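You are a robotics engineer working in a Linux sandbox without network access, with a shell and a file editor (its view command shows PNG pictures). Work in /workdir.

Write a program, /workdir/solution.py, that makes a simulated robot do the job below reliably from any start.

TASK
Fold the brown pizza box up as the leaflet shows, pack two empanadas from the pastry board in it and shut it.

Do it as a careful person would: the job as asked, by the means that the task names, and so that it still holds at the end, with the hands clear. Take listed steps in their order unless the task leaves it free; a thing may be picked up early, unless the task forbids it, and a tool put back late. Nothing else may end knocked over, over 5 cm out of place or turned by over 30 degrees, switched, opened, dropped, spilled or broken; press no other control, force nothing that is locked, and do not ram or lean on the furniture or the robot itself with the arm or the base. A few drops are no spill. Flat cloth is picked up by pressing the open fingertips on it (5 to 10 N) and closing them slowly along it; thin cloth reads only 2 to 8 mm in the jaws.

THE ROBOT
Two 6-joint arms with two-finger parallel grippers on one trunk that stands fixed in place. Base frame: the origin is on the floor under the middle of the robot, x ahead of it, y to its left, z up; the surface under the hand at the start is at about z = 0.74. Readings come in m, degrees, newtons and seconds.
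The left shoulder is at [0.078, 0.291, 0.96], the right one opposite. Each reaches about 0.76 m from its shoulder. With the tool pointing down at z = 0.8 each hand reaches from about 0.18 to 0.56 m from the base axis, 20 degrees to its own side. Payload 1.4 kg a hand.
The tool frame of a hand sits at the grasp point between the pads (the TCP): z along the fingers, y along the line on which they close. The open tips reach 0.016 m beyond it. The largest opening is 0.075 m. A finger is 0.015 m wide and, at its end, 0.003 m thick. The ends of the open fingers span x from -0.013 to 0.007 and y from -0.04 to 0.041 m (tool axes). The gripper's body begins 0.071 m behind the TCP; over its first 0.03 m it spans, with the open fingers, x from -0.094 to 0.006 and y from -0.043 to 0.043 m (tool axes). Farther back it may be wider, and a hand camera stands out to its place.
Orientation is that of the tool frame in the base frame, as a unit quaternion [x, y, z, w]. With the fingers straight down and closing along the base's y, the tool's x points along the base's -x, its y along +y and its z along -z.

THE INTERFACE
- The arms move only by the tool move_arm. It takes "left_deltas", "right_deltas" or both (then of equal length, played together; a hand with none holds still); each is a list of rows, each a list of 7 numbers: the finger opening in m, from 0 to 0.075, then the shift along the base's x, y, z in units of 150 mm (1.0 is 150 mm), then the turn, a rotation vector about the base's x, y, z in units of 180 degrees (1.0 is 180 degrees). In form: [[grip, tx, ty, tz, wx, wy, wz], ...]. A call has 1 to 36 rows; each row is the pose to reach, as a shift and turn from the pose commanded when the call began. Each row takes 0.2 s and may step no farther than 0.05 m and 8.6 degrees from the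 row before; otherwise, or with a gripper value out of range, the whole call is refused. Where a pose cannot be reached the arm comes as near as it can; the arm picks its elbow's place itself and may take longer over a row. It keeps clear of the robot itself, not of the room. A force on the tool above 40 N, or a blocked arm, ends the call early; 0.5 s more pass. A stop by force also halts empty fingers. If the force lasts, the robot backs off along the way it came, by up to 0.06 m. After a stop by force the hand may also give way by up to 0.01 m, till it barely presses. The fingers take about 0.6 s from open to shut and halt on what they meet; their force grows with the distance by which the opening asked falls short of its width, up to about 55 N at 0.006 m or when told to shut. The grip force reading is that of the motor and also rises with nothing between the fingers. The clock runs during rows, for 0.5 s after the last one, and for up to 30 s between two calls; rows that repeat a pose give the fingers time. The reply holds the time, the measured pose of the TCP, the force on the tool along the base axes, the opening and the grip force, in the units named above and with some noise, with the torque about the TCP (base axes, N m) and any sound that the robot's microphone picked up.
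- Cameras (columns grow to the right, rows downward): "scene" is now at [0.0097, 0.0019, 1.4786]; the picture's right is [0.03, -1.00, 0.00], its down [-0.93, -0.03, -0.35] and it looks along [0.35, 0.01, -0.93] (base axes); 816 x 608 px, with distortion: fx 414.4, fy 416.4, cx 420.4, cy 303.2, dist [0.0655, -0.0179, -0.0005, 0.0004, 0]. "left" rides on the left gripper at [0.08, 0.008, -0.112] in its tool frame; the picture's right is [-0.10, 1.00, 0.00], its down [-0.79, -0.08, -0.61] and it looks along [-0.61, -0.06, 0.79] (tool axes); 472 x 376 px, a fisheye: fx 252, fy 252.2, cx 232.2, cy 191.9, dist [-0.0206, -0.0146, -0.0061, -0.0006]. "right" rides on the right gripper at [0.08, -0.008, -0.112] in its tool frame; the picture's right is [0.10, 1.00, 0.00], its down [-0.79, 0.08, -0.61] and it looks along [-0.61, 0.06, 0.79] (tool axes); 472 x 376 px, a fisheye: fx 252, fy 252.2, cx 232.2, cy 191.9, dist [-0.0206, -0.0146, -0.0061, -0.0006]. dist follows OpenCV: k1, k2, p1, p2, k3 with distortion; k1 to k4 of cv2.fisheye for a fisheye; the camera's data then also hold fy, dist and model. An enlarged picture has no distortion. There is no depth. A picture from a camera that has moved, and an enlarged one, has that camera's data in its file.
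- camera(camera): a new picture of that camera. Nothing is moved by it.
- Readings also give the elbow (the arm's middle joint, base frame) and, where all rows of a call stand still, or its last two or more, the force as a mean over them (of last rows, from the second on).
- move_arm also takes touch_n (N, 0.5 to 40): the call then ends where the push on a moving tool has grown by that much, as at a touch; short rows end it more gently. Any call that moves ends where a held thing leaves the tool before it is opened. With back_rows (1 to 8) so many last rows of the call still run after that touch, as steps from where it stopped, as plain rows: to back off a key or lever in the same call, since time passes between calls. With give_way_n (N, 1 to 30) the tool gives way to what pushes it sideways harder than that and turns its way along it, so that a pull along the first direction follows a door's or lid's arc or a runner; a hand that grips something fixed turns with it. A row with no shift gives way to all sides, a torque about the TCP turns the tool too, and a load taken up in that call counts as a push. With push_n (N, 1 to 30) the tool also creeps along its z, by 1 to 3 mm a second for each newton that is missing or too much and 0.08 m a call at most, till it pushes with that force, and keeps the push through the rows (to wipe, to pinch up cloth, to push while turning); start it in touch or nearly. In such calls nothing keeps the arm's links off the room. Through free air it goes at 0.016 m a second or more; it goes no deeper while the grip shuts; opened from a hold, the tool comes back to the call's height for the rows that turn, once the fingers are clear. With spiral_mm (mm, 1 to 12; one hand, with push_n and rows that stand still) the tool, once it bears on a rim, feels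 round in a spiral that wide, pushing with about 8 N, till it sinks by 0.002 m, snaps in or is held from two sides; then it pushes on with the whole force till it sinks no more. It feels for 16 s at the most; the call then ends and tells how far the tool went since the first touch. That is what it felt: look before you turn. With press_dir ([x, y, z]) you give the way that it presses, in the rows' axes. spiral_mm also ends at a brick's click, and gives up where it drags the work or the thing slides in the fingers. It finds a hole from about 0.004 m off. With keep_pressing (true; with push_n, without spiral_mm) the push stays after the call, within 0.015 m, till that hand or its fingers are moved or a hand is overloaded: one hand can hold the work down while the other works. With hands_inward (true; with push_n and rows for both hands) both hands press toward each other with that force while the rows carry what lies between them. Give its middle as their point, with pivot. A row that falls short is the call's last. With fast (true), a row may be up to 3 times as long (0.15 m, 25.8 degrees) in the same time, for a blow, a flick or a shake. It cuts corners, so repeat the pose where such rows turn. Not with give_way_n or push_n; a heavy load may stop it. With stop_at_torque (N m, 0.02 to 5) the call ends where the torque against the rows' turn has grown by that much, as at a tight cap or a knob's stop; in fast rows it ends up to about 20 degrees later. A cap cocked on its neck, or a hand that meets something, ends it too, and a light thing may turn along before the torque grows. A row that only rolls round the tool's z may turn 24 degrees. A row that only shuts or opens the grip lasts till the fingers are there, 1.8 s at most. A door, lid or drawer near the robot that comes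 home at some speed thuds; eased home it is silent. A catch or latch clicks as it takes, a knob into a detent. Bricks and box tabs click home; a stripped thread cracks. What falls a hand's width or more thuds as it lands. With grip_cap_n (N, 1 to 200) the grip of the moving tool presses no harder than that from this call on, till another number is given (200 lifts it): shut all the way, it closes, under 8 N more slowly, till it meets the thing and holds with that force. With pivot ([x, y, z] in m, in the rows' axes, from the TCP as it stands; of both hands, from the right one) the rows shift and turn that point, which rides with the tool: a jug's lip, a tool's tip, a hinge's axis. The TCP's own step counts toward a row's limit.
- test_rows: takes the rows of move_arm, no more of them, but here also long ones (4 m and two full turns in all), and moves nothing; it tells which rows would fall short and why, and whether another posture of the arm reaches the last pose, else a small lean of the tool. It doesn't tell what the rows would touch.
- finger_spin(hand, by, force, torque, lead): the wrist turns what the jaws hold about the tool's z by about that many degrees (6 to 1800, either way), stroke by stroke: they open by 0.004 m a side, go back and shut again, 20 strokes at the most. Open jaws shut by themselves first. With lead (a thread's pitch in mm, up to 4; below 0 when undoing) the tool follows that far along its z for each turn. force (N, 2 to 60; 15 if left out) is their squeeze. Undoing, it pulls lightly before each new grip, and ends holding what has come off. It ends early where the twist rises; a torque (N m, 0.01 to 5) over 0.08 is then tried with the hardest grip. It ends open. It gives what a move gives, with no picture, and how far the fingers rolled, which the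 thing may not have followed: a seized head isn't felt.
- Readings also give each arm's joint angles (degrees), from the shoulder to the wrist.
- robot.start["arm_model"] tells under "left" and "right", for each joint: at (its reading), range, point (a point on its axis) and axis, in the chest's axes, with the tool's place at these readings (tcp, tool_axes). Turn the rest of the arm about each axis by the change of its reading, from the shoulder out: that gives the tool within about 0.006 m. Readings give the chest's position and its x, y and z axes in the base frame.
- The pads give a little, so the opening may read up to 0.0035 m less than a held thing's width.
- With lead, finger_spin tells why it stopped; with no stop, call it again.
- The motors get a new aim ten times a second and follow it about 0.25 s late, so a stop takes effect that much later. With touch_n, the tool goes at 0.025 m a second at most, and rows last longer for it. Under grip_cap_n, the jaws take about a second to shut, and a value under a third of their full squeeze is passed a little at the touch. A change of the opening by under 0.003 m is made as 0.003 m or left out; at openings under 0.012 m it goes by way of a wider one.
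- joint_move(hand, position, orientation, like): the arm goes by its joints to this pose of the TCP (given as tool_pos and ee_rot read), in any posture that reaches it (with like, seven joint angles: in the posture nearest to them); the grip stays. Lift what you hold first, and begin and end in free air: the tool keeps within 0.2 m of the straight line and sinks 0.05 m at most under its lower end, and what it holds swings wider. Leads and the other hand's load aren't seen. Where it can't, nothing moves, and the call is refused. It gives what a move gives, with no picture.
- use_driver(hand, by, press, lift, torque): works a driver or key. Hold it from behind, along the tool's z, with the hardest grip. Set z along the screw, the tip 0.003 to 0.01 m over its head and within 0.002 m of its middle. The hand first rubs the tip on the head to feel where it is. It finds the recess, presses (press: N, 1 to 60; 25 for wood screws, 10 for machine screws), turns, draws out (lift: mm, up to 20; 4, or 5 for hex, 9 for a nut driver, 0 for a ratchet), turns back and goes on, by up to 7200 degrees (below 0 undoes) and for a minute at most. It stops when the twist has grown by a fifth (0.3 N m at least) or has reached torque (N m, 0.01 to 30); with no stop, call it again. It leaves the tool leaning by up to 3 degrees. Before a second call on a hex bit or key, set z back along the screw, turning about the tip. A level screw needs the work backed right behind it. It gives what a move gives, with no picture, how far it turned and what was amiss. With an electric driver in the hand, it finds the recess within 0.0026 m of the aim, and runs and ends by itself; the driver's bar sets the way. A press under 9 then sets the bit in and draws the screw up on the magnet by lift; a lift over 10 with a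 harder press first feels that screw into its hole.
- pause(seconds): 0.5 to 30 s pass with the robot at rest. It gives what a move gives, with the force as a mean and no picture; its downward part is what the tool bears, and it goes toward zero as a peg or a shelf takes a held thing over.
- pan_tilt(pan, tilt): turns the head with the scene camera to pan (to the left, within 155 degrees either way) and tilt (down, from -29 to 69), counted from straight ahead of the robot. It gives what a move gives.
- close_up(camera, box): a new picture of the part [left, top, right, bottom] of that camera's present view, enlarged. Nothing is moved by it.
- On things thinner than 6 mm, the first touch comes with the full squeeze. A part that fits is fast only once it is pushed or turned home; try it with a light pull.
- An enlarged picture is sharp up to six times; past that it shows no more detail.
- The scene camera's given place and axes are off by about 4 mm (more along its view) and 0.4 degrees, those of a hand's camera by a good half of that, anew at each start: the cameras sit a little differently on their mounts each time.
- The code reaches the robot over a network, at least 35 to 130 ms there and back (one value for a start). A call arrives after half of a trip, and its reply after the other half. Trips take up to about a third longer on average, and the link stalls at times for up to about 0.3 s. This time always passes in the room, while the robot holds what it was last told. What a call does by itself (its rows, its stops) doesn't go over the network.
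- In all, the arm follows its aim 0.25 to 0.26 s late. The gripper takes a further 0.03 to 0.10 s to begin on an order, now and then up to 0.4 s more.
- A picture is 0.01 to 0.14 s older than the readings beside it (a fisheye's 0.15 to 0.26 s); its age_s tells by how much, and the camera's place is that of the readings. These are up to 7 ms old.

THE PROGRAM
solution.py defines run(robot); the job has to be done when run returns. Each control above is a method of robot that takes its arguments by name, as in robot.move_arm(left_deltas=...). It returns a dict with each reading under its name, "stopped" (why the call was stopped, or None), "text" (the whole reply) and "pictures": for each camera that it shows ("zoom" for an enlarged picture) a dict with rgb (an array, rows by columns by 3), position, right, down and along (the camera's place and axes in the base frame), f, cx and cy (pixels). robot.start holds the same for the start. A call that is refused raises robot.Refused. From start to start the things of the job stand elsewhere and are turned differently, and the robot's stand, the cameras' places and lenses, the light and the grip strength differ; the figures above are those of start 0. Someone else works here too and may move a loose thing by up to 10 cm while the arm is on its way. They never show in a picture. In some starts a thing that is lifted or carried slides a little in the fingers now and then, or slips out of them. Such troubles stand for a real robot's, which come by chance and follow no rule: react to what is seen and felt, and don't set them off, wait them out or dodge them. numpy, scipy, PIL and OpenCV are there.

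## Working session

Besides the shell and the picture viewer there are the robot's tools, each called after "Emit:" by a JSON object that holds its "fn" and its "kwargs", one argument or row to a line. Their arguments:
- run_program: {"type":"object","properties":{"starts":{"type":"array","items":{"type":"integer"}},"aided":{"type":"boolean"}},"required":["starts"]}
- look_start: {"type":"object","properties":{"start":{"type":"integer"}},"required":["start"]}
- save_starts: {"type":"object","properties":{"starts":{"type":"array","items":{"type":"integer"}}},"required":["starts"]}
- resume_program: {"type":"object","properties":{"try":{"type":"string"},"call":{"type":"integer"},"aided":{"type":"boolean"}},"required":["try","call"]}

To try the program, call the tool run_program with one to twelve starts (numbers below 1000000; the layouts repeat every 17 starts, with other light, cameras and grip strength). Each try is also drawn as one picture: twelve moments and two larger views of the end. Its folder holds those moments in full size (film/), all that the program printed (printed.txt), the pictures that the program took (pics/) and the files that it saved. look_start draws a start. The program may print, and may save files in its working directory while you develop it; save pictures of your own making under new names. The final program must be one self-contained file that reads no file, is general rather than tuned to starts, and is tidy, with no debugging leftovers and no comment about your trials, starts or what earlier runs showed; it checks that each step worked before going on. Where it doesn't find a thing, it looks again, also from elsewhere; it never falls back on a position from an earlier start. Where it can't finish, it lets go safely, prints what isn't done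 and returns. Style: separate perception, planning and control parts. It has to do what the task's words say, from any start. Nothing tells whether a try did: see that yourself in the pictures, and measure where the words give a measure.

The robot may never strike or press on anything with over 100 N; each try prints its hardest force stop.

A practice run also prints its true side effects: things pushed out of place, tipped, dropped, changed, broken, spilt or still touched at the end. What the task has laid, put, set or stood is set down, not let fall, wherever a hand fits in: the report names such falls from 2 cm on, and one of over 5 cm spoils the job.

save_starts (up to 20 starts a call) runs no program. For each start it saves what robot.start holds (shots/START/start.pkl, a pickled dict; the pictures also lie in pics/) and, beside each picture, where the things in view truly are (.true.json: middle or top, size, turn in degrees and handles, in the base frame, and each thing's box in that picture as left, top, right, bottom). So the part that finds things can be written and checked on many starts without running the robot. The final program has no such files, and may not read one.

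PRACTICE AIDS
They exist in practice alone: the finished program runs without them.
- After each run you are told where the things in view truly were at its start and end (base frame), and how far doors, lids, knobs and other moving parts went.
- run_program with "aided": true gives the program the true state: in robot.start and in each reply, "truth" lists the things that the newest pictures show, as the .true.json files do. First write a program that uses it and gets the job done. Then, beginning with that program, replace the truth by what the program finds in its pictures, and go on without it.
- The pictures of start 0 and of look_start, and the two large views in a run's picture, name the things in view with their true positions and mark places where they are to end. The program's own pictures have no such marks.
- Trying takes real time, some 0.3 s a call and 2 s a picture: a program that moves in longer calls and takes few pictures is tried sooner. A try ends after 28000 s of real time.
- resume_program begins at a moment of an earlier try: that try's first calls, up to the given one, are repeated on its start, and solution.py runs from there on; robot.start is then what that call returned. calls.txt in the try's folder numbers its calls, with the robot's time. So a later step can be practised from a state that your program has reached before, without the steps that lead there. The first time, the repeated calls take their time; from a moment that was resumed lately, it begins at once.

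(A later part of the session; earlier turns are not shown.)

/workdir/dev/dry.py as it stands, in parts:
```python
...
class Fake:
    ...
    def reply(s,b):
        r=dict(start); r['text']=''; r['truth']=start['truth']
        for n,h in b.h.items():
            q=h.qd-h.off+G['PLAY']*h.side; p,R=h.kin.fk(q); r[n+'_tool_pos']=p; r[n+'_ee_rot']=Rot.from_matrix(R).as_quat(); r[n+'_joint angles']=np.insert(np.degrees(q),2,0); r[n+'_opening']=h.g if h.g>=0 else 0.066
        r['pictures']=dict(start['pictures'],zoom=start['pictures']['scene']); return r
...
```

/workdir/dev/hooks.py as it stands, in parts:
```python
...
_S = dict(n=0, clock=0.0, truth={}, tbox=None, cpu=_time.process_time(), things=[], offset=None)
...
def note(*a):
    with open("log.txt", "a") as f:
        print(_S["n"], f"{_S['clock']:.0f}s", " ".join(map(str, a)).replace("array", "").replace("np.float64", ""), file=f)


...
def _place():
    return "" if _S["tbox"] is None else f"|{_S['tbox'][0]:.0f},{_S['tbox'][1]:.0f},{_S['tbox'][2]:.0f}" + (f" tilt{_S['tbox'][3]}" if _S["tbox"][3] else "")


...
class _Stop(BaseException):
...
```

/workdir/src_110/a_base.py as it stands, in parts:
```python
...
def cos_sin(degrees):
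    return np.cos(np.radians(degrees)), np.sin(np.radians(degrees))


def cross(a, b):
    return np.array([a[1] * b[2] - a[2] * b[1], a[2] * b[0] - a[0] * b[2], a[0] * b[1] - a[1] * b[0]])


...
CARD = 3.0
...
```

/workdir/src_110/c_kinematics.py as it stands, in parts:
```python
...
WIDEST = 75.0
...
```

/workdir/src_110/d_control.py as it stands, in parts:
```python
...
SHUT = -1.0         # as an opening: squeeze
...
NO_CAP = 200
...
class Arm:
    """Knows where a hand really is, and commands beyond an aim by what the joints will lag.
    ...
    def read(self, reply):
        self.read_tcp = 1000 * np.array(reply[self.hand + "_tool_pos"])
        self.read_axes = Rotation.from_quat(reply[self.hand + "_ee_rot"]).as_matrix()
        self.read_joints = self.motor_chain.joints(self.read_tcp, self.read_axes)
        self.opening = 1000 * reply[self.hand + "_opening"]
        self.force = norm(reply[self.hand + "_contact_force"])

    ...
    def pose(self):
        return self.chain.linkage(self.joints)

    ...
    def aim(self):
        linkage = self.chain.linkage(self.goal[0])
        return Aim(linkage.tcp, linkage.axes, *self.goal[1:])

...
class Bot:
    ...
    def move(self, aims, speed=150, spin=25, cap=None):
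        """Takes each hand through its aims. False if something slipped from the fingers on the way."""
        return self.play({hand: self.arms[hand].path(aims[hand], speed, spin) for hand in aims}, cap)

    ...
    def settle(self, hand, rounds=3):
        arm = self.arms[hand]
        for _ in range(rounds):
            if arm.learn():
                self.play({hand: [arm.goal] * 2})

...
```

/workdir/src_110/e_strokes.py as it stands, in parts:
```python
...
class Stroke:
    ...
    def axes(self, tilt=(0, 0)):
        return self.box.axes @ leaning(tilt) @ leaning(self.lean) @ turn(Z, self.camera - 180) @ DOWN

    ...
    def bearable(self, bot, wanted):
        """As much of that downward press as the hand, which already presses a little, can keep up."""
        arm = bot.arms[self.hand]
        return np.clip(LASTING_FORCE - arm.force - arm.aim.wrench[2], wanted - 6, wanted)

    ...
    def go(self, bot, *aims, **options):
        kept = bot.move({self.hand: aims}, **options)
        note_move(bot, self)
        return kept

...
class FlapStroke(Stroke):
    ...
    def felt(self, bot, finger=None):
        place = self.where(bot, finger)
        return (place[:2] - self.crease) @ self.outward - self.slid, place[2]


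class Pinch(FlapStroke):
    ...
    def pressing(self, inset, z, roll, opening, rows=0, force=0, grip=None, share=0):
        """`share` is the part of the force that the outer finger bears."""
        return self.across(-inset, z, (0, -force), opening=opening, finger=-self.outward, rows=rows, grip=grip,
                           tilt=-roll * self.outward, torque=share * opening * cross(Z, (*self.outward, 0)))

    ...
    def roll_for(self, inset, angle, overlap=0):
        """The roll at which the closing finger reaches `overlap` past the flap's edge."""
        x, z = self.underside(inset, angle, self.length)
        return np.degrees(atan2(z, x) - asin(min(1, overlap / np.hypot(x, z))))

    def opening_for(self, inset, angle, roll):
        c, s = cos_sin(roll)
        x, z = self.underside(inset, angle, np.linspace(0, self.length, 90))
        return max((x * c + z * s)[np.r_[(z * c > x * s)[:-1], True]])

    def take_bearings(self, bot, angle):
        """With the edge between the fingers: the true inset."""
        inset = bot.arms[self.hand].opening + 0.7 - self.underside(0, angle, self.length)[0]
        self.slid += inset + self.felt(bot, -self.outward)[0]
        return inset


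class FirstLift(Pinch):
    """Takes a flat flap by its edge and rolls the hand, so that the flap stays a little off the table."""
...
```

```bash
cd /workdir && cat dev/hooks.py | head -150
```

```text
# ================================ DEV HOOKS ================================
import pickle as _pickle, time as _time, os as _os, traceback as _tb
np.set_printoptions(precision=1, suppress=True, linewidth=200)
DEV = dict(truth=False, stop=None, resume=None, views=True)
DEV.update(DEV_OPTIONS)
_S = dict(n=0, clock=0.0, truth={}, tbox=None, cpu=_time.process_time(), things=[], offset=None)
_NAMES = {"left side": "near side", "right side": "far side", "left front ear": "near front ear", "right front ear": "far front ear",
          "left back ear": "near back ear", "right back ear": "far back ear", "left lid wing": "near wing", "right lid wing": "far wing",
          "lid flap": "flap"}
_SHORT = {"near side": "NS", "far side": "FS", "near front ear": "NFE", "far front ear": "FFE", "near back ear": "NBE", "far back ear": "FBE",
          "near wing": "NW", "far wing": "FW", "flap": "FL", "front wall": "W", "wall top": "WT", "inner wall": "IW", "back wall": "BW", "lid": "L"}


def note(*a):
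    with open("log.txt", "a") as f:
        print(_S["n"], f"{_S['clock']:.0f}s", " ".join(map(str, a)).replace("array", "").replace("np.float64", ""), file=f)


def _take_truth(reply):
    _S["clock"] = reply.get("clock", _S["clock"])
    fresh = {}
    for t in reply.get("truth", []) or []:
        name = t["name"].replace("brown pizza box", "").strip()
        if t["name"] == "brown pizza box":
            _S["tbox"] = np.array([1000 * t["centre"][0], 1000 * t["centre"][1], t["yaw"], t.get("tilt", 0)])
        elif "now" in t and t["name"].startswith("brown pizza box"):
            fresh[_NAMES.get(name, name)] = t["now"]
    if reply.get("truth"):
        _S["truth"].update(fresh)
        _S["fresh"] = fresh
        _S["things"] = [t for t in reply["truth"] if not t["name"].startswith("brown pizza box")]


_call = Bot.call


def _dev_call(self, name, **arguments):
    cpu = _time.process_time() - _S["cpu"]
    if cpu > 4:
        note(f"cpu {cpu:.1f}")
    reply = _call(self, name, **arguments)
    _S["n"] += 1
    _S["grip"] = reply.get("right_grip_force", _S.get("grip"))
    _take_truth(reply)
    for line in reply["text"].splitlines():
        if line.startswith("heard") or "short" in line:
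            note("TEXT", line[:200])
    if DEV.get("verbose") and name in ("move_arm", "joint_move", "test_rows"):
        for hand in HANDS:
            if hand + "_deltas" in arguments or arguments.get("hand") == hand:
                rows, arm = arguments.get(hand + "_deltas", [[0] * 7]), self.arms[hand]
                note("V", name, hand, len(rows), "from", arm.commanded[0], "to", arm.commanded[0] + 150 * np.array(rows[-1][1:4]), "read", arm.read_tcp,
                     reply.get(hand + "_joint angles"), np.degrees(arm.read_joints), "F", arm.force)
        if DEV["verbose"] == "2":
            note(reply["text"][:900])
    _S["cpu"] = _time.process_time()
    return reply


Bot.call = _dev_call


def _angles(angles):
    return " ".join(f"{_SHORT[k]}={v:.0f}" for k, v in sorted(angles.items()) if k in _SHORT and abs(v) > 0.45)


def _place():
    return "" if _S["tbox"] is None else f"|{_S['tbox'][0]:.0f},{_S['tbox'][1]:.0f},{_S['tbox'][2]:.0f}" + (f" tilt{_S['tbox'][3]}" if _S["tbox"][3] else "")


def note_move(bot, stroke):
    arm = bot.arms[stroke.hand]
    aim, pose = arm.aim, arm.pose
    note("  ", type(stroke).__name__, stroke.hand[0], "tip", stroke.box.local(pose.tcp + pose.axes @ TIP), "goal",
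         np.round(stroke.box.local(aim.tcp + aim.axes @ TIP)).astype(int), "F", np.round(aim.wrench[:3] @ stroke.box.axes).astype(int),
         f"R{arm.force:.0f} o{arm.opening:.0f}" + (f" g{_S['grip']}" if isinstance(stroke, Carrying) else "") + (f" roll{np.degrees(np.arcsin(-pose.axes[:, 2] @ stroke.box.axes[:, 1])):.0f}" if isinstance(stroke, FrontWall) else ""), _angles({k: v for k, v in _S.get("fresh", {}).items() if abs(v - _S.get("shown", {}).get(k, 0)) > 0.6}), _place())
    _S["shown"] = {**_S.get("shown", {}), **{k: v for k, v in _S.get("fresh", {}).items() if abs(v - _S.get("shown", {}).get(k, 0)) > 0.6}}


class _Pickler(_pickle.Pickler):
    def persistent_id(self, obj):
        if isinstance(obj, type) and globals().get(obj.__name__) is obj:
            return obj.__name__
        if obj is not None and obj is _S.get("robot"):
            return "ROBOT"


class _Unpickler(_pickle.Unpickler):
    def persistent_load(self, name):
        return _S.get("robot") if name == "ROBOT" else globals()[name]


def _dump(obj, path):
    with open(path, "wb") as f:
        _Pickler(f, 4).dump(obj)


def _load(path):
    with open(path, "rb") as f:
        return _Unpickler(f).load()


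class _Stop(BaseException):
    pass


def note_step(job, step):
    _S["job"] = job
    note("STEP", step.what, "box", job.box.place, _angles(job.box.angles), "TRUE", _angles(_S["truth"]), _place())
    if DEV["views"]:
        _dump((job, {k: v for k, v in _S.items() if k not in ("robot", "job")}), f"ck_{_S['n']}.pkl")
    if DEV["stop"] and DEV["stop"] in step.what:
        raise _Stop()


def note_look(job, tag, box, watch):
    fresh = _S.get("fresh", {})
    errors = " ".join(f"{_SHORT[k]}:{box.angles[k]:.0f}/{fresh[k]:.0f}" + "!" * int(abs(box.angles[k] - fresh[k]) > 5) if k in fresh else f"{_SHORT[k]}:{box.angles[k]:.0f}/?"
                      for k in (watch or {}))
    note(tag.upper(), box.place, errors, "" if _S["tbox"] is None else f"err{box.place - _S['tbox'][:3]}")
    if DEV["truth"] and (tag == "look" or watch):
        box.angles.update({k: v for k, v in _S["truth"].items() if k in (watch or {})})
        box._frames = None


def note_view(eyes, tag, view, box, watch=None, guess=None):
    if DEV["views"]:
        v = copy.copy(view)
        v.rgb, v.hidden = cv2.imencode('.png', view.rgb, [cv2.IMWRITE_PNG_COMPRESSION, 1])[1], (np.packbits(view.hidden), view.hidden.shape)
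        _os.makedirs("views", exist_ok=True)
        _dump(dict(tag=tag, view=v, box=box, watch=watch, guess=guess, truth=dict(_S["truth"]), fresh=dict(_S.get("fresh", {})), tbox=_S["tbox"],
                   things=_S["things"], n=_S["n"]), f"views/{_S['n']:03d}.pkl")


def note_tuck(stroke):
    job = _S.get("job")
    if job and DEV["views"]:
        note_view(job.eyes, "tuck", job.eyes.hand("right"), stroke.box.folded({"back wall": 90, "lid": 66}), {}, {})


def note_food(found):
    true = [(np.round(1000 * np.array(t["centre"])), round(t["yaw"] % 180)) for t in _S["things"] if t["name"] == "empanada"]
    note("empanadas", [(e.middle, e.foot, round(e.yaw)) for e in found], "TRUE", true)


Setback.__init__ = lambda self, *a: _S.update(last=str(a)) or Exception.__init__(self, *a)
Stroke.__repr__ = lambda self: f"{type(self).__name__}({self.hand}, {self.camera:.0f}, {self.lean})"
_relocate = Job.relocate
```

```bash
cd /workdir && sed -n 150,230p dev/hooks.py; cat dev/build.py; cat dev/sub.py; grep -n "CARD\b" src/a_base.py | head -4; grep -n "PANELS = " -A22 src/a_base.py | head -60
```

```text
_relocate = Job.relocate


def _dev_relocate(self):
    if DEV["stop"] == "relocate":
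        _dump((self, {k: v for k, v in _S.items() if k not in ("robot", "job")}), f"ck_{_S['n']}.pkl")
        raise _Stop()
    return _relocate(self)


Job.relocate = _dev_relocate
_run = run


def run(robot):
    _S["robot"] = robot
    _take_truth(robot.start)
    try:
        if DEV["resume"]:
            job, state = _load(DEV["resume"])
            _S.update(state)
            fresh = Job.__new__(Job)
            if DEV.get("steps", True):
                names = [s.what for s in job.steps]
                job.steps = [s for s in make_steps() if s.what in names]
            for arm in job.bot.arms.values():
                arm.read(robot.start)
            exec(DEV.get("do", ""), globals(), dict(job=job))
            try:
                job.work()
            except GiveUp as reason:
                note("GAVE UP", reason)
                print("gave up", reason)
        else:
            _run(robot)
        note("END", "TRUE", _angles(_S["truth"]), _place())
    except _Stop:
        note("STOPPED")
    except Exception:
        note("CRASH", _tb.format_exc())
        print("CRASH", _tb.format_exc()[-400:])


_calibrate = Job.calibrate


def _dev_calibrate(self, hand):
    if DEV["stop"] == "calibrate":
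        raise _Stop()
    return _calibrate(self, hand)


Job.calibrate = _dev_calibrate
import sys,re,ast
parts='a_base b_perception c_kinematics d_control d_eyes e_strokes f_planning g_job'.split()
src=''.join(open(f'/workdir/src/{p}.py').read() for p in parts)
def dev(options):
    return src+f'\nDEV_OPTIONS = {options!r}\n'+open('/workdir/dev/hooks.py').read()
def final():
    lines=[l for l in src.split('\n') if not re.search(r'\bnote(_\w+)?\(',l)]
    out='\n'.join(lines)
    out=re.sub(r'except Setback as setback:(?!\n.*setback)','except Setback:',out)
    ast.parse(out); assert 'dev_' not in out
    return out
if __name__=='__main__':
    if sys.argv[1:2]==['final']: text=final()
    else:
        o={}
        for a in sys.argv[1:]:
            k,v=a.split('=',1); o[k]={'1':True,'0':False}.get(v,v)
        text=dev(o)
    ast.parse(text); open('/workdir/solution.py','w').write(text); print('built',text.count('\n'),'lines')
def sub(p,a,b,n=1):
    p={'A':'a_base','B':'b_perception','K':'c_kinematics','C':'d_control','Y':'d_eyes','S':'e_strokes','P':'f_planning','G':'g_job'}.get(p,p)
    p=p if '/' in p else f'/workdir/src/{p}.py'
    s=open(p).read(); assert s.count(a)>=1,(p,a); assert n!=1 or s.count(a)==1,(p,a,s.count(a)); open(p,'w').write(s.replace(a,b))
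def between(p,a,b,new):
    p={'A':'a_base','B':'b_perception','K':'c_kinematics','C':'d_control','Y':'d_eyes','S':'e_strokes','P':'f_planning','G':'g_job'}.get(p,p)
    p=p if '/' in p else f'/workdir/src/{p}.py'
    s=open(p).read(); assert s.count(a)==1,(a,s.count(a)); i=s.index(a); j=s.index(b,i+1) if b else len(s); open(p,'w').write(s[:i]+new+s[j:])
81:CARD = 3.0
100:        self.corners = np.c_[flat, np.full(len(flat), CARD / 2)]
203:                nearest = min(nearest, np.hypot(np.maximum(beside, 0), flat[:, 2] - CARD / 2).min() - CARD / 2)
133:PANELS = _panels()
134-
135-# One half of the flat blank's outer edge, in runs without a slit.
136-OUTLINE = (
137-    [(0, -167.6), (27.1, -167.6), (29.2, -170.6), (60.4, -170.6), (62.3, -167.6), (75.9, -167.6), (79, -119.7)],
138-    [(84.3, -120), (84.3, -129.2), (112.6, -129.2), (122.4, -109.5), (122.4, -73.6), (124.7, -73.6),
139-     (124.7, 73.6), (122.4, 73.6), (122.4, 103.4), (112.6, 123.2), (84.3, 123.2)],
140-    [(84.5, 127.3), (91.3, 131.3), (98.5, 139.3), (105.5, 149.8), (112, 164.2), (112, 241.5), (77.3, 254.8),
141-     (77.3, 262.5), (72.3, 262.5), (60.4, 296.3), (0, 296.3)],
142-)
143-
144-
145-class Box:
146-    """Where the box lies, and how far each crease is folded (0 flat, 90 square)."""
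147-
148-    def __init__(self, origin, yaw, angles=None):
149-        self.origin = np.array(origin, float)
150-        self.yaw = float(yaw)
151-        self.axes = turn(Z, yaw)
152-        self.angles = {**dict.fromkeys(PANELS, 0.0), **(angles or {})}
153-        self._frames = None
154-
155-    def placed(self, x, y, yaw):
```

```bash
cd /workdir && cat > dev/x1.py <<'E'
_read=Arm.read
def _r(self, reply):
    _read(self, reply); self.fv=np.array(reply[self.hand+"_contact_force"]); self.tv=np.array(reply[self.hand+"_wrist_torque"]); self.gf=reply[self.hand+"_grip_force"]
Arm.read=_r
def _go(self, bot, *aims, **o):
    for a in (aims if XP.get("split") else [None]):
        bot.move({self.hand: [a] if a else aims}, **o)
        arm=bot.arms[self.hand]; z=arm.pose.axes[:,2]@self.box.axes
        note("  X in", np.array(self.felt(bot,-self.outward)), "out", np.array(self.felt(bot,self.outward)), "roll %.1f"%np.degrees(np.arcsin(z[:2]@self.outward)), "cmd %.0f"%arm.aim.wrench[2], "F", arm.fv@self.box.axes, "T %.2f"%(arm.tv@self.box.axes@cross(Z,(*self.outward,0))), "o%.1f"%arm.opening, "g", arm.gf, "s", arm.sense.round().astype(int), "ang", _S.get("fresh",{}).get(self.panel), _place())
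FirstLift.go=_go
def _run1(self, bot):
        inset, span, sh, r0 = 69 - self.length, self.SPAN, XP.get("share",5), XP.get("roll",-2.7)
        self.go(bot, self.pressing(inset, 10 + self.length * cos_sin(self.angle)[1], r0, WIDEST))
        bot.settle(self.hand, 2)
        self.go(bot, self.pressing(inset, CARD, r0, WIDEST, 2), self.pressing(inset, CARD, r0, WIDEST, 3, 12, share=min(sh,6)),
                self.pressing(inset - WIDEST + span, CARD, r0, span, 3, 12, share=min(sh,6)))
        inset, press = self.take_bearings(bot, self.angle), self.bearable(bot, self.PRESS)
        self.go(bot, self.pressing(inset, CARD, r0, span, 4, press, share=sh),
                self.pressing(inset, CARD, r0, span, 5, press, SHUT, sh), self.pressing(inset, CARD, -1, span, 2, press, SHUT),
                cap=XP.get("cap",8))
        inset, aims = self.take_bearings(bot, self.angle), []
        top = max(angle for angle in range(20, 51) if self.roll_for(inset, angle) <= 26)
        for angle in np.linspace(3, top, 6):
            roll = self.roll_for(inset, angle)
            aims.append(self.pressing(inset, CARD, roll, self.opening_for(inset, angle, roll), 1, press - roll / 9, SHUT))
        self.go(bot, *aims, cap=XP.get("k",0.85) * press)
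        XP["split"]=False
        self.go(bot, self.pressing(inset, CARD, roll, WIDEST, 3, 16),
                self.pressing(inset, CARD, 0.6 * roll, WIDEST, 2, 10), self.pressing(inset, 9, 0.3 * roll, WIDEST, 2),
                self.pressing(inset, 70, 0, WIDEST), cap=NO_CAP)
        raise _Stop()
FirstLift.run=_run1
E
python3 dev/build.py truth=0 resume=/workdir/runs/110_start153/ck_237.pkl "do=globals()['XP']=dict(split=1);exec(open('/workdir/dev/x1.py').read(),globals())"
```

```text
built 3036 lines
```

Emit:
{"fn": "resume_program", "kwargs": {
  "try": "110_start153",
  "call": 237,
  "aided": true
}}

```text
start 153: the program ran to its end; ended at 355 s after 34 calls; force stops 0; side effects: none; picture: runs/111_start153/film.png
truly, at the start (base frame, m): brown pizza box middle [0.261, 0.141, 0.741], turned -39.0 degrees; empanada middle [0.296, -0.126, 0.769], turned -121.0 degrees; brown pizza box inside top [0.262, 0.142, 0.743], turned -39.0 degrees; empanada middle [0.372, -0.18, 0.769], turned -133.0 degrees; new sieve middle [0.31, -0.41, 0.786], turned -90.0 degrees; ring nut middle [0.21, -0.44, 0.75], turned 180.0 degrees; brown pizza box back wall middle [0.323, 0.217, 0.741], turned to -0.0 degrees (shut 90.0, open 0.0); brown pizza box right side middle [0.342, 0.076, 0.741], turned to 0.0 degrees (shut 90.0, open 0.0); brown pizza box right back ear middle [0.403, 0.152, 0.741], turned to 0.0 degrees (shut 90.0, open 0.0); brown pizza box left side middle [0.181, 0.205, 0.741], turned to 0.0 degrees (shut 90.0, open 0.0); brown pizza box left back ear middle [0.242, 0.281, 0.741], turned to 0.0 degrees (shut 90.0, open 0.0); brown pizza box front wall middle [0.2, 0.064, 0.741], turned to -0.0 degrees (shut 90.0, open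 0.0); rusty sieve middle [0.42, -0.33, 0.786], turned -90.0 degrees; brown pizza box lid middle [0.381, 0.29, 0.741], turned to 0.0 degrees (shut 90.0, open 0.0); scrap tray middle [0.31, -0.75, 0.755], turned -90.0 degrees; brown pizza box wall top middle [0.184, 0.045, 0.741], turned to 0.0 degrees (shut 90.0, open 0.0)
truly, at the end (base frame, m): brown pizza box middle [0.363, 0.204, 0.742], turned 15.0 degrees; empanada middle [0.296, -0.126, 0.769], turned -121.0 degrees; brown pizza box inside top [0.363, 0.206, 0.743], turned 15.0 degrees; empanada middle [0.372, -0.18, 0.769], turned -133.0 degrees; brown pizza box left side middle [0.263, 0.178, 0.742], turned to 0.1 degrees (shut 90.0, open 0.0); brown pizza box left front ear middle [0.289, 0.081, 0.742], turned to 0.1 degrees (shut 90.0, open 0.0); brown pizza box left back ear middle [0.239, 0.272, 0.742], turned to 0.1 degrees (shut 90.0, open 0.0); brown pizza box front wall middle [0.388, 0.109, 0.742], turned to 0.0 degrees (shut 90.0, open 0.0); brown pizza box back wall middle [0.338, 0.299, 0.742], turned to -0.0 degrees (shut 90.0, open 0.0); brown pizza box wall top middle [0.394, 0.085, 0.742], turned to 0.3 degrees (shut 90.0, open 0.0); brown pizza box inner wall middle [0.401, 0.061, 0.742], turned to 0.4 degrees (shut 90.0, open 0.0); brown pizza box right side middle [0.443, 0.225, 0.763], turned to 85.7 degrees (shut 90.0, open 0.0); new sieve middle [0.31, -0.41, 0.786], turned -90.0 degrees; brown pizza box left lid wing middle [0.223, 0.368, 0.742], turned to 0.1 degrees (shut 90.0, open 0.0); brown pizza box right front ear middle [0.477, 0.132, 0.762], turned to -18.8 degrees (shut 90.0, open 0.0); brown pizza box right back ear middle [0.427, 0.32, 0.762], turned to -18.8 degrees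 (shut 90.0, open 0.0)
truly, parts that move: brown pizza box back wall turns from 90 (shut) to 0 (open) degrees: -0 at the start, -0 to -0 on the way, -0 at the end; brown pizza box right side turns from 90 (shut) to 0 (open) degrees: 0 at the start, 0 to 149.2 on the way, 85.7 at the end; brown pizza box right back ear turns from 90 (shut) to 0 (open) degrees: 0 at the start, -36.3 to 0.1 on the way, -18.8 at the end; brown pizza box left side turns from 90 (shut) to 0 (open) degrees: 0 at the start, 0 to 14.9 on the way, 0.1 at the end; brown pizza box left back ear turns from 90 (shut) to 0 (open) degrees: 0 at the start, 0 to 0.1 on the way, 0.1 at the end; brown pizza box front wall turns from 90 (shut) to 0 (open) degrees: -0 at the start, -0.3 to 0.1 on the way, 0 at the end; brown pizza box lid turns from 90 (shut) to 0 (open) degrees: 0 at the start, 0 to 0 on the way, -0 at the end; brown pizza box wall top turns from 90 (shut) to 0 (open) degrees: 0 at the start, 0 to 0.4 on the way, 0.3 at the end
```

```bash
cd /workdir && cut -c1-200 runs/111_start153/log.txt
```

```text
237 326s STEP raise the near side box [359.4 204.   13.8] FBE=-18 FFE=-18 FS=87 TRUE FBE=-19 FFE=-19 FS=86 |357,202,13
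237 326s strokes (FirstLift(left, 90, [-0. -8.]),)
240 330s GLANCE LEFT [360.7 201.3  13. ]  err[ 3.7 -0.7  0. ]
242 332s   X in [-26.   12.4] out [48.6  8.5] roll -2.9 cmd 0 F [1.  1.7 3.1] T -0.11 o74.8 g 0.1 s [-1  1  1 -1  1  1] ang 0.1 |357,202,13
246 334s   X in [-26.    5.5] out [48.7  1.6] roll -3.0 cmd 0 F [0.4 0.7 6.5] T -0.27 o74.8 g 0.1 s [-1  1  1 -1  1 -1] ang 0.1 |357,202,13
248 335s   X in [-26.8   4.7] out [47.9  1.1] roll -2.9 cmd -12 F [ 1.9  0.2 15.8] T -0.52 o74.8 g 0.0 s [-1  1  1 -1  1 -1] ang 0.1 |357,202,13
250 336s   X in [-18.9   5.4] out [44.9  2.2] roll -2.9 cmd -12 F [ 6.5 -1.7 10.4] T -0.49 o63.9 g 0.0 s [-1 -1  1 -1 -1  1] ang 0.2 |355,202,13
252 338s   X in [-21.4   4.1] out [42.5  1.3] roll -2.5 cmd -27 F [-1.3  0.  30.5] T -0.04 o63.9 g 0.0 s [ 1  1 -1  1  1 -1] ang 0.2 |355,202,13
254 344s   X in [-20.7   3.7] out [42.1  1.1] roll -2.4 cmd -27 F [-2.6  0.3 30.2] T 0.54 o62.9 g 10.9 s [ 1  1 -1  1  1 -1] ang 0.4 |355,202,13
256 345s   X in [-20.8   3.7] out [41.7  2.2] roll -1.4 cmd -27 F [-5.  -0.2 29.7] T 1.08 o62.6 g 10.2 s [ 1  1 -1  1 -1 -1] ang 1.9 |355,202,13
258 346s   X in [-17.1   3.5] out [42.7  3. ] roll -0.5 cmd -27 F [-3.3 -1.4 29.7] T 1.01 o59.8 g 18.7 s [ 1  1 -1  1 -1 -1] ang 3.2 |355,202,13
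260 347s hard [31.090030556434]
261 348s   X in [-6.8  3.7] out [41.9  8.9] roll 6.1 cmd -26 F [-3.4 -1.7 27.1] T 0.72 o49.0 g 13.6 s [ 1  1 -1  1 -1 -1] ang 10.1 |355,202,13
263 349s   X in [-0.7  3.5] out [40.9 12.1] roll 11.6 cmd -26 F [-3.5 -0.6 26.8] T 0.66 o42.5 g 13.0 s [ 1  1 -1  1 -1 -1] ang 14.8 |355,202,13
265 350s   X in [4.6 3.8] out [24.8 10. ] roll 16.9 cmd -25 F [-0.9  1.3 23.8] T 0.22 o21.1 g 0.1 s [ 1  1 -1  1 -1 -1] ang 0.0 |354,201,13
267 351s   X in [6.4 3.9] out [6.4 3.9] roll 20.2 cmd -25 F [-1.   2.6 22.2] T -0.05 o0.0 g 0.0 s [ 1  1 -1  1 -1 -1] ang 0.0 |352,200,13
269 352s   X in [5.7 4. ] out [5.7 4. ] roll 25.1 cmd -24 F [-1.4  2.1 21.1] T -0.05 o0.0 g 0.1 s [ 1  1 -1  1 -1 -1] ang 0.0 |352,200,13
271 355s   X in [-21.6  69.6] out [52.9 69.8] roll 0.1 cmd 0 F [ 3.7 -1.  -3. ] T -0.00 o74.5 g 0.1 s [-1 -1 -1  1  1  1] ang 0.1 |363,204,15
271 355s STOPPED
```

```bash
cd /workdir && python3 dev/build.py truth=0 resume=/workdir/runs/110_start153/ck_237.pkl "do=globals()['XP']=dict(split=1,k=0.36);exec(open('/workdir/dev/x1.py').read(),globals())"; grep -n "cap=" src_098/e_strokes.py | head -12; ls; ls dev | tr '\n' ' '
```

```text
built 3036 lines
164:        self.go(bot, self.on_wall(self.box, 24, SHUT, 8), cap=12)
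166:        self.go(bot, self.on_wall(self.way[-1], 24, 30, 4), self.on_wall(self.way[-1], 85, 30), cap=NO_CAP)
242:                cap=8)
250:        self.go(bot, *aims, cap=0.85 * press)
253:                self.pressing(inset, 70, 0, WIDEST), cap=NO_CAP)
279:                    self.pressing(inset, CARD, 0, 69, 7, press, 50), cap=5)
286:            self.go(bot, *aims, cap=7)
290:                        self.pressing(inset, 75, 0, WIDEST), cap=NO_CAP)
303:        self.go(bot, *aims, cap=10)
310:        self.rise(bot, 55, cap=NO_CAP)
551:        self.go(bot, self.pinching(24, 10), cap=7)
560:            self.go(bot, self.pinching(z, 3, -1, opening=14), self.pinching(z, 5, -1), cap=cap)
dev
pics
runs
shots
solution.py
src
src_081
src_084
src_091
src_097
src_098
src_101
src_103
src_110
start0
an1.py an2.py an3.py an4.py an5.py an6.py an7.py bounds.pkl build.py cal1.py calib.pkl clear.py crop.py do1.py dry.py dry2.py e1.py e10.py e11.py e12.py e13.py e14.py e15.py e16.py e17.py e18.py e19.py e2.py e20.py e21.py e22.py e23.py e24.py e25.py e26.py e27.py e28.py e29.py e3.py e30.py e31.py e32.py e33.py e34.py e35.py e36.py e37.py e38.py e39.py e4.py e40.py e41.py e42.py e43.py e44.py e45.py e46.py e47.py e48.py e49.py e5.py e50.py e6.py e7.py e8.py e9.py env.py fe.py fit1.py fit10.py fit11.py fit12.py fit13.py fit14.py fit2.py fit3.py fit4.py fit5.py fit6.py fit7.py fit8.py fit9.py fl.py fl2.py flat.py fw.py geom.py hooks.py kin.py lg.py lib0.py lib1.py lt.py map.py mk.sh newfood.py newvis.py p2.py p3.py p4.py p5.py plan.py prim.py prim_pinch.py prim_two.py probe1.py probe2.py probe3.py probe4.py reach1.py rect.py sb.py seq.py sheet.py st.py sub.py sw.py t1.py t10.py t11.py t2.py t3.py t4.py t5.py t6.py t7.py t8.py t9.py tk.py top.py v1.py v2.py v3.py v4.py vcache.py vindex.pkl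 w1.py w2.py w3.py w4.py w5.py w6.py w7.py w8.py w9.py x1.py 
```

Emit:
{"fn": "resume_program", "kwargs": {
  "try": "110_start153",
  "call": 237,
  "aided": true
}}

```text
start 153: the program ran to its end; ended at 358 s after 36 calls; force stops 0; side effects: none; picture: runs/112_start153/film.png
truly, at the start (base frame, m): brown pizza box middle [0.261, 0.141, 0.741], turned -39.0 degrees; empanada middle [0.296, -0.126, 0.769], turned -121.0 degrees; brown pizza box inside top [0.262, 0.142, 0.743], turned -39.0 degrees; empanada middle [0.372, -0.18, 0.769], turned -133.0 degrees; new sieve middle [0.31, -0.41, 0.786], turned -90.0 degrees; ring nut middle [0.21, -0.44, 0.75], turned 180.0 degrees; brown pizza box back wall middle [0.323, 0.217, 0.741], turned to -0.0 degrees (shut 90.0, open 0.0); brown pizza box right side middle [0.342, 0.076, 0.741], turned to 0.0 degrees (shut 90.0, open 0.0); brown pizza box right back ear middle [0.403, 0.152, 0.741], turned to 0.0 degrees (shut 90.0, open 0.0); brown pizza box left side middle [0.181, 0.205, 0.741], turned to 0.0 degrees (shut 90.0, open 0.0); brown pizza box left back ear middle [0.242, 0.281, 0.741], turned to 0.0 degrees (shut 90.0, open 0.0); brown pizza box front wall middle [0.2, 0.064, 0.741], turned to -0.0 degrees (shut 90.0, open 0.0); rusty sieve middle [0.42, -0.33, 0.786], turned -90.0 degrees; brown pizza box lid middle [0.381, 0.29, 0.741], turned to 0.0 degrees (shut 90.0, open 0.0); scrap tray middle [0.31, -0.75, 0.755], turned -90.0 degrees; brown pizza box wall top middle [0.184, 0.045, 0.741], turned to 0.0 degrees (shut 90.0, open 0.0)
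truly, at the end (base frame, m): brown pizza box middle [0.35, 0.199, 0.742], turned 13.0 degrees; empanada middle [0.296, -0.126, 0.769], turned -121.0 degrees; brown pizza box inside top [0.35, 0.2, 0.743], turned 13.0 degrees; empanada middle [0.372, -0.18, 0.769], turned -133.0 degrees; brown pizza box left side middle [0.25, 0.176, 0.742], turned to 0.0 degrees (shut 90.0, open 0.0); brown pizza box left front ear middle [0.272, 0.078, 0.742], turned to 0.1 degrees (shut 90.0, open 0.0); brown pizza box left back ear middle [0.228, 0.271, 0.742], turned to 0.1 degrees (shut 90.0, open 0.0); brown pizza box front wall middle [0.372, 0.103, 0.742], turned to 0.0 degrees (shut 90.0, open 0.0); brown pizza box back wall middle [0.328, 0.294, 0.742], turned to -0.0 degrees (shut 90.0, open 0.0); brown pizza box wall top middle [0.377, 0.078, 0.742], turned to 0.3 degrees (shut 90.0, open 0.0); brown pizza box right side middle [0.431, 0.217, 0.763], turned to 85.8 degrees (shut 90.0, open 0.0); brown pizza box inner wall middle [0.383, 0.055, 0.742], turned to 0.4 degrees (shut 90.0, open 0.0); new sieve middle [0.31, -0.41, 0.786], turned -90.0 degrees; brown pizza box right front ear middle [0.462, 0.123, 0.762], turned to -18.8 degrees (shut 90.0, open 0.0); brown pizza box left lid wing middle [0.216, 0.367, 0.742], turned to 0.1 degrees (shut 90.0, open 0.0); brown pizza box right back ear middle [0.417, 0.313, 0.762], turned to -18.8 degrees (shut 90.0, open 0.0)
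truly, parts that move: brown pizza box back wall turns from 90 (shut) to 0 (open) degrees: -0 at the start, -0 to -0 on the way, -0 at the end; brown pizza box right side turns from 90 (shut) to 0 (open) degrees: 0 at the start, 0 to 86 on the way, 85.8 at the end; brown pizza box right back ear turns from 90 (shut) to 0 (open) degrees: 0 at the start, -18.8 to 0 on the way, -18.8 at the end; brown pizza box left side turns from 90 (shut) to 0 (open) degrees: 0 at the start, 0 to 8.4 on the way, 0 at the end; brown pizza box left back ear turns from 90 (shut) to 0 (open) degrees: 0 at the start, 0 to 0.1 on the way, 0.1 at the end; brown pizza box front wall turns from 90 (shut) to 0 (open) degrees: -0 at the start, -0 to 0.1 on the way, 0 at the end; brown pizza box lid turns from 90 (shut) to 0 (open) degrees: 0 at the start, 0 to 0 on the way, -0 at the end; brown pizza box wall top turns from 90 (shut) to 0 (open) degrees: 0 at the start, 0 to 0.3 on the way, 0.3 at the end
```

```bash
cd /workdir && cut -c1-200 runs/112_start153/log.txt | tail -14
```

```text
250 336s   X in [-27.8   5. ] out [46.6  1.1] roll -3.0 cmd -12 F [-1.   0.8 16.5] T -0.58 o74.5 g 0.0 s [ 1  1  1 -1  1 -1] ang 0.1 |357,202,13
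252 337s   X in [-19.1   5. ] out [44.4  1.9] roll -2.9 cmd -12 F [ 6.6 -1.  10.1] T -0.45 o63.6 g 0.0 s [-1 -1  1 -1 -1  1] ang 0.1 |355,202,13
254 339s hard [31.20096152364539]
255 340s   X in [-21.3   3.6] out [42.3  0.8] roll -2.5 cmd -27 F [-1.3  1.1 30.3] T 0.08 o63.6 g 0.0 s [ 1  1 -1  1  1 -1] ang 0.1 |355,202,13
257 346s   X in [-20.6   3.3] out [42.   0.7] roll -2.4 cmd -27 F [-3.2  0.6 30.5] T 0.40 o62.6 g 11.7 s [ 1  1 -1  1  1 -1] ang 0.3 |355,202,13
259 347s   X in [-20.8   3.4] out [41.8  1.7] roll -1.5 cmd -27 F [-5.1  1.  29.1] T 1.06 o62.6 g 11.0 s [ 1  1 -1  1 -1 -1] ang 1.6 |355,202,13
261 348s   X in [-20.2   3.5] out [42.4  2.1] roll -1.2 cmd -27 F [-5.3 -0.4 29.1] T 1.06 o62.6 g 10.7 s [ 1  1 -1  1 -1 -1] ang 2.0 |355,202,13
263 349s   X in [-20.2   3.3] out [41.9  7.1] roll 3.5 cmd -26 F [-4.9  0.4 29.1] T 1.08 o62.2 g 9.7 s [ 1  1 -1  1 -1 -1] ang 8.2 |355,202,13
265 352s   X in [-14.    3.6] out [1.2 5.4] roll 6.6 cmd -26 F [ 2.  -0.3 27. ] T 0.07 o15.3 g 0.1 s [ 1  1 -1  1 -1 -1] ang 0.0 |351,199,13
267 353s   X in [-12.2   3.4] out [-11.5   3.6] roll 10.0 cmd -25 F [ 0.7  1.9 23.1] T 0.10 o0.7 g 0.0 s [ 1  1 -1  1 -1 -1] ang 0.0 |350,198,13
269 354s   X in [-12.8   3.6] out [-12.5   3.7] roll 15.3 cmd -25 F [-0.3  1.9 23.2] T 0.00 o0.3 g 0.0 s [ 1  1 -1  1 -1 -1] ang 0.0 |350,198,13
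271 355s   X in [-12.9   3.7] out [-12.9   3.7] roll 20.9 cmd -24 F [-1.1  2.7 22.9] T -0.01 o0.0 g 0.0 s [ 1  1 -1  1 -1 -1] ang 0.0 |350,198,13
273 358s   X in [-22.   69.2] out [52.5 69.3] roll -0.0 cmd 0 F [ 3.2 -1.4 -2.6] T -0.03 o74.5 g 0.0 s [-1 -1 -1  1  1  1] ang 0.0 |350,199,13
273 358s STOPPED
```

```bash
cd /workdir && python3 - <<'E'
s=open('dev/x1.py').read()
s=s.replace("""        for angle in np.linspace(3, top, 6):
            roll = self.roll_for(inset, angle)
            aims.append(self.pressing(inset, CARD, roll, self.opening_for(inset, angle, roll), 1, press - roll / 9, SHUT))
""","""        width=bot.arms[self.hand].opening
        for angle,less in zip(np.linspace(3, top, 6),XP["less"]):
            roll = self.roll_for(inset, angle)
            aims.append(self.pressing(inset, CARD, roll, self.opening_for(inset, angle, roll), 1, press - roll / 9, width-less))
""")
open('dev/x1.py','w').write(s)
E
python3 dev/build.py truth=0 resume=/workdir/runs/110_start153/ck_237.pkl "do=globals()['XP']=dict(split=1,less=(3,3,6.1,6.1,9.2,12.3));exec(open('/workdir/dev/x1.py').read(),globals())"
```

```text
built 3036 lines
```

Emit:
{"fn": "resume_program", "kwargs": {
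  "try": "110_start153",
  "call": 237,
  "aided": true
}}

```text
start 153: the program ran to its end; ended at 355 s after 33 calls; force stops 0; side effects: none; picture: runs/113_start153/film.png
truly, at the start (base frame, m): brown pizza box middle [0.261, 0.141, 0.741], turned -39.0 degrees; empanada middle [0.296, -0.126, 0.769], turned -121.0 degrees; brown pizza box inside top [0.262, 0.142, 0.743], turned -39.0 degrees; empanada middle [0.372, -0.18, 0.769], turned -133.0 degrees; new sieve middle [0.31, -0.41, 0.786], turned -90.0 degrees; ring nut middle [0.21, -0.44, 0.75], turned 180.0 degrees; brown pizza box back wall middle [0.323, 0.217, 0.741], turned to -0.0 degrees (shut 90.0, open 0.0); brown pizza box right side middle [0.342, 0.076, 0.741], turned to 0.0 degrees (shut 90.0, open 0.0); brown pizza box right back ear middle [0.403, 0.152, 0.741], turned to 0.0 degrees (shut 90.0, open 0.0); brown pizza box left side middle [0.181, 0.205, 0.741], turned to 0.0 degrees (shut 90.0, open 0.0); brown pizza box left back ear middle [0.242, 0.281, 0.741], turned to 0.0 degrees (shut 90.0, open 0.0); brown pizza box front wall middle [0.2, 0.064, 0.741], turned to -0.0 degrees (shut 90.0, open 0.0); rusty sieve middle [0.42, -0.33, 0.786], turned -90.0 degrees; brown pizza box lid middle [0.381, 0.29, 0.741], turned to 0.0 degrees (shut 90.0, open 0.0); scrap tray middle [0.31, -0.75, 0.755], turned -90.0 degrees; brown pizza box wall top middle [0.184, 0.045, 0.741], turned to 0.0 degrees (shut 90.0, open 0.0)
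truly, at the end (base frame, m): brown pizza box middle [0.354, 0.201, 0.742], turned 13.0 degrees; empanada middle [0.296, -0.126, 0.769], turned -121.0 degrees; brown pizza box inside top [0.354, 0.203, 0.743], turned 13.0 degrees; empanada middle [0.372, -0.18, 0.769], turned -133.0 degrees; brown pizza box left side middle [0.253, 0.178, 0.742], turned to 0.2 degrees (shut 90.0, open 0.0); brown pizza box left front ear middle [0.276, 0.08, 0.742], turned to 0.0 degrees (shut 90.0, open 0.0); brown pizza box left back ear middle [0.232, 0.273, 0.742], turned to 0.1 degrees (shut 90.0, open 0.0); brown pizza box front wall middle [0.376, 0.106, 0.742], turned to 0.0 degrees (shut 90.0, open 0.0); brown pizza box back wall middle [0.332, 0.297, 0.742], turned to 0.0 degrees (shut 90.0, open 0.0); brown pizza box wall top middle [0.382, 0.081, 0.742], turned to 0.3 degrees (shut 90.0, open 0.0); brown pizza box inner wall middle [0.387, 0.057, 0.742], turned to 0.4 degrees (shut 90.0, open 0.0); brown pizza box right side middle [0.435, 0.22, 0.763], turned to 85.9 degrees (shut 90.0, open 0.0); new sieve middle [0.31, -0.41, 0.786], turned -90.0 degrees; brown pizza box right front ear middle [0.466, 0.126, 0.762], turned to -18.8 degrees (shut 90.0, open 0.0); brown pizza box left lid wing middle [0.219, 0.369, 0.742], turned to 0.1 degrees (shut 90.0, open 0.0); brown pizza box right back ear middle [0.421, 0.316, 0.762], turned to -18.8 degrees (shut 90.0, open 0.0)
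truly, parts that move: brown pizza box back wall turns from 90 (shut) to 0 (open) degrees: -0 at the start, -0 to -0 on the way, 0 at the end; brown pizza box right side turns from 90 (shut) to 0 (open) degrees: 0 at the start, 0 to 86 on the way, 85.9 at the end; brown pizza box right back ear turns from 90 (shut) to 0 (open) degrees: 0 at the start, -18.8 to 0 on the way, -18.8 at the end; brown pizza box left side turns from 90 (shut) to 0 (open) degrees: 0 at the start, 0 to 8.7 on the way, 0.2 at the end; brown pizza box left back ear turns from 90 (shut) to 0 (open) degrees: 0 at the start, 0 to 0.1 on the way, 0.1 at the end; brown pizza box front wall turns from 90 (shut) to 0 (open) degrees: -0 at the start, -0 to -0 on the way, 0 at the end; brown pizza box lid turns from 90 (shut) to 0 (open) degrees: 0 at the start, 0 to 0 on the way, -0 at the end; brown pizza box wall top turns from 90 (shut) to 0 (open) degrees: 0 at the start, 0 to 0.3 on the way, 0.3 at the end
```

```bash
cd /workdir && cut -c1-200 runs/113_start153/log.txt | tail -11
```

```text
252 338s   X in [-21.2   4.1] out [42.3  1.3] roll -2.5 cmd -27 F [-1.7 -0.3 30. ] T 0.17 o63.6 g 0.0 s [ 1  1 -1  1  0 -1] ang 0.1 |354,202,13
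254 344s   X in [-20.7   3.8] out [41.8  1.2] roll -2.4 cmd -27 F [-3.2 -0.3 30.5] T 0.56 o62.6 g 11.5 s [ 1  1 -1  1  0 -1] ang 0.2 |354,202,13
256 345s   X in [-20.9   3.9] out [41.6  2.3] roll -1.4 cmd -27 F [-4.5  0.1 29. ] T 1.04 o62.6 g 11.2 s [ 1  1 -1  1 -1 -1] ang 1.7 |354,202,13
258 346s   X in [-20.2   3.7] out [42.4  2.3] roll -1.4 cmd -27 F [-4.2 -0.8 29.7] T 1.12 o62.6 g 16.4 s [ 1  1 -1  1 -1 -1] ang 1.8 |354,202,13
260 347s   X in [-19.9   3.5] out [42.1  7.6] roll 3.7 cmd -26 F [-4.5  1.  27.9] T 1.05 o62.2 g 14.6 s [ 1  1 -1  1 -1 -1] ang 8.5 |354,202,13
262 349s   X in [-18.5   3.4] out [37.1 12.6] roll 9.3 cmd -26 F [-4.5  0.4 27.9] T 0.76 o56.4 g 0.1 s [ 1  1 -1  1 -1 -1] ang 0.2 |354,202,13
264 350s   X in [-18.9   3.6] out [35.5 17.5] roll 14.2 cmd -25 F [-3.6  1.  26.3] T 0.67 o56.1 g 0.1 s [ 1  1 -1  1 -1 -1] ang 0.2 |354,202,13
266 351s   X in [-18.7   3.7] out [30.7 21.4] roll 19.5 cmd -25 F [-3.9  0.5 27.4] T 0.56 o52.4 g 0.2 s [ 1  1 -1  1 -1 -1] ang 0.2 |354,201,13
268 352s   X in [-18.8   3.4] out [27.1 25.1] roll 25.0 cmd -24 F [-3.8  1.5 26.9] T 0.48 o50.7 g 0.1 s [ 1  1 -1  1 -1 -1] ang 0.2 |354,201,13
270 355s   X in [-21.6  69.7] out [53.5 69.8] roll 0.0 cmd 0 F [ 3.6 -1.5 -2.8] T 0.01 o75.1 g 0.1 s [-1 -1 -1  1  1  1] ang 0.2 |354,201,13
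270 355s STOPPED
```

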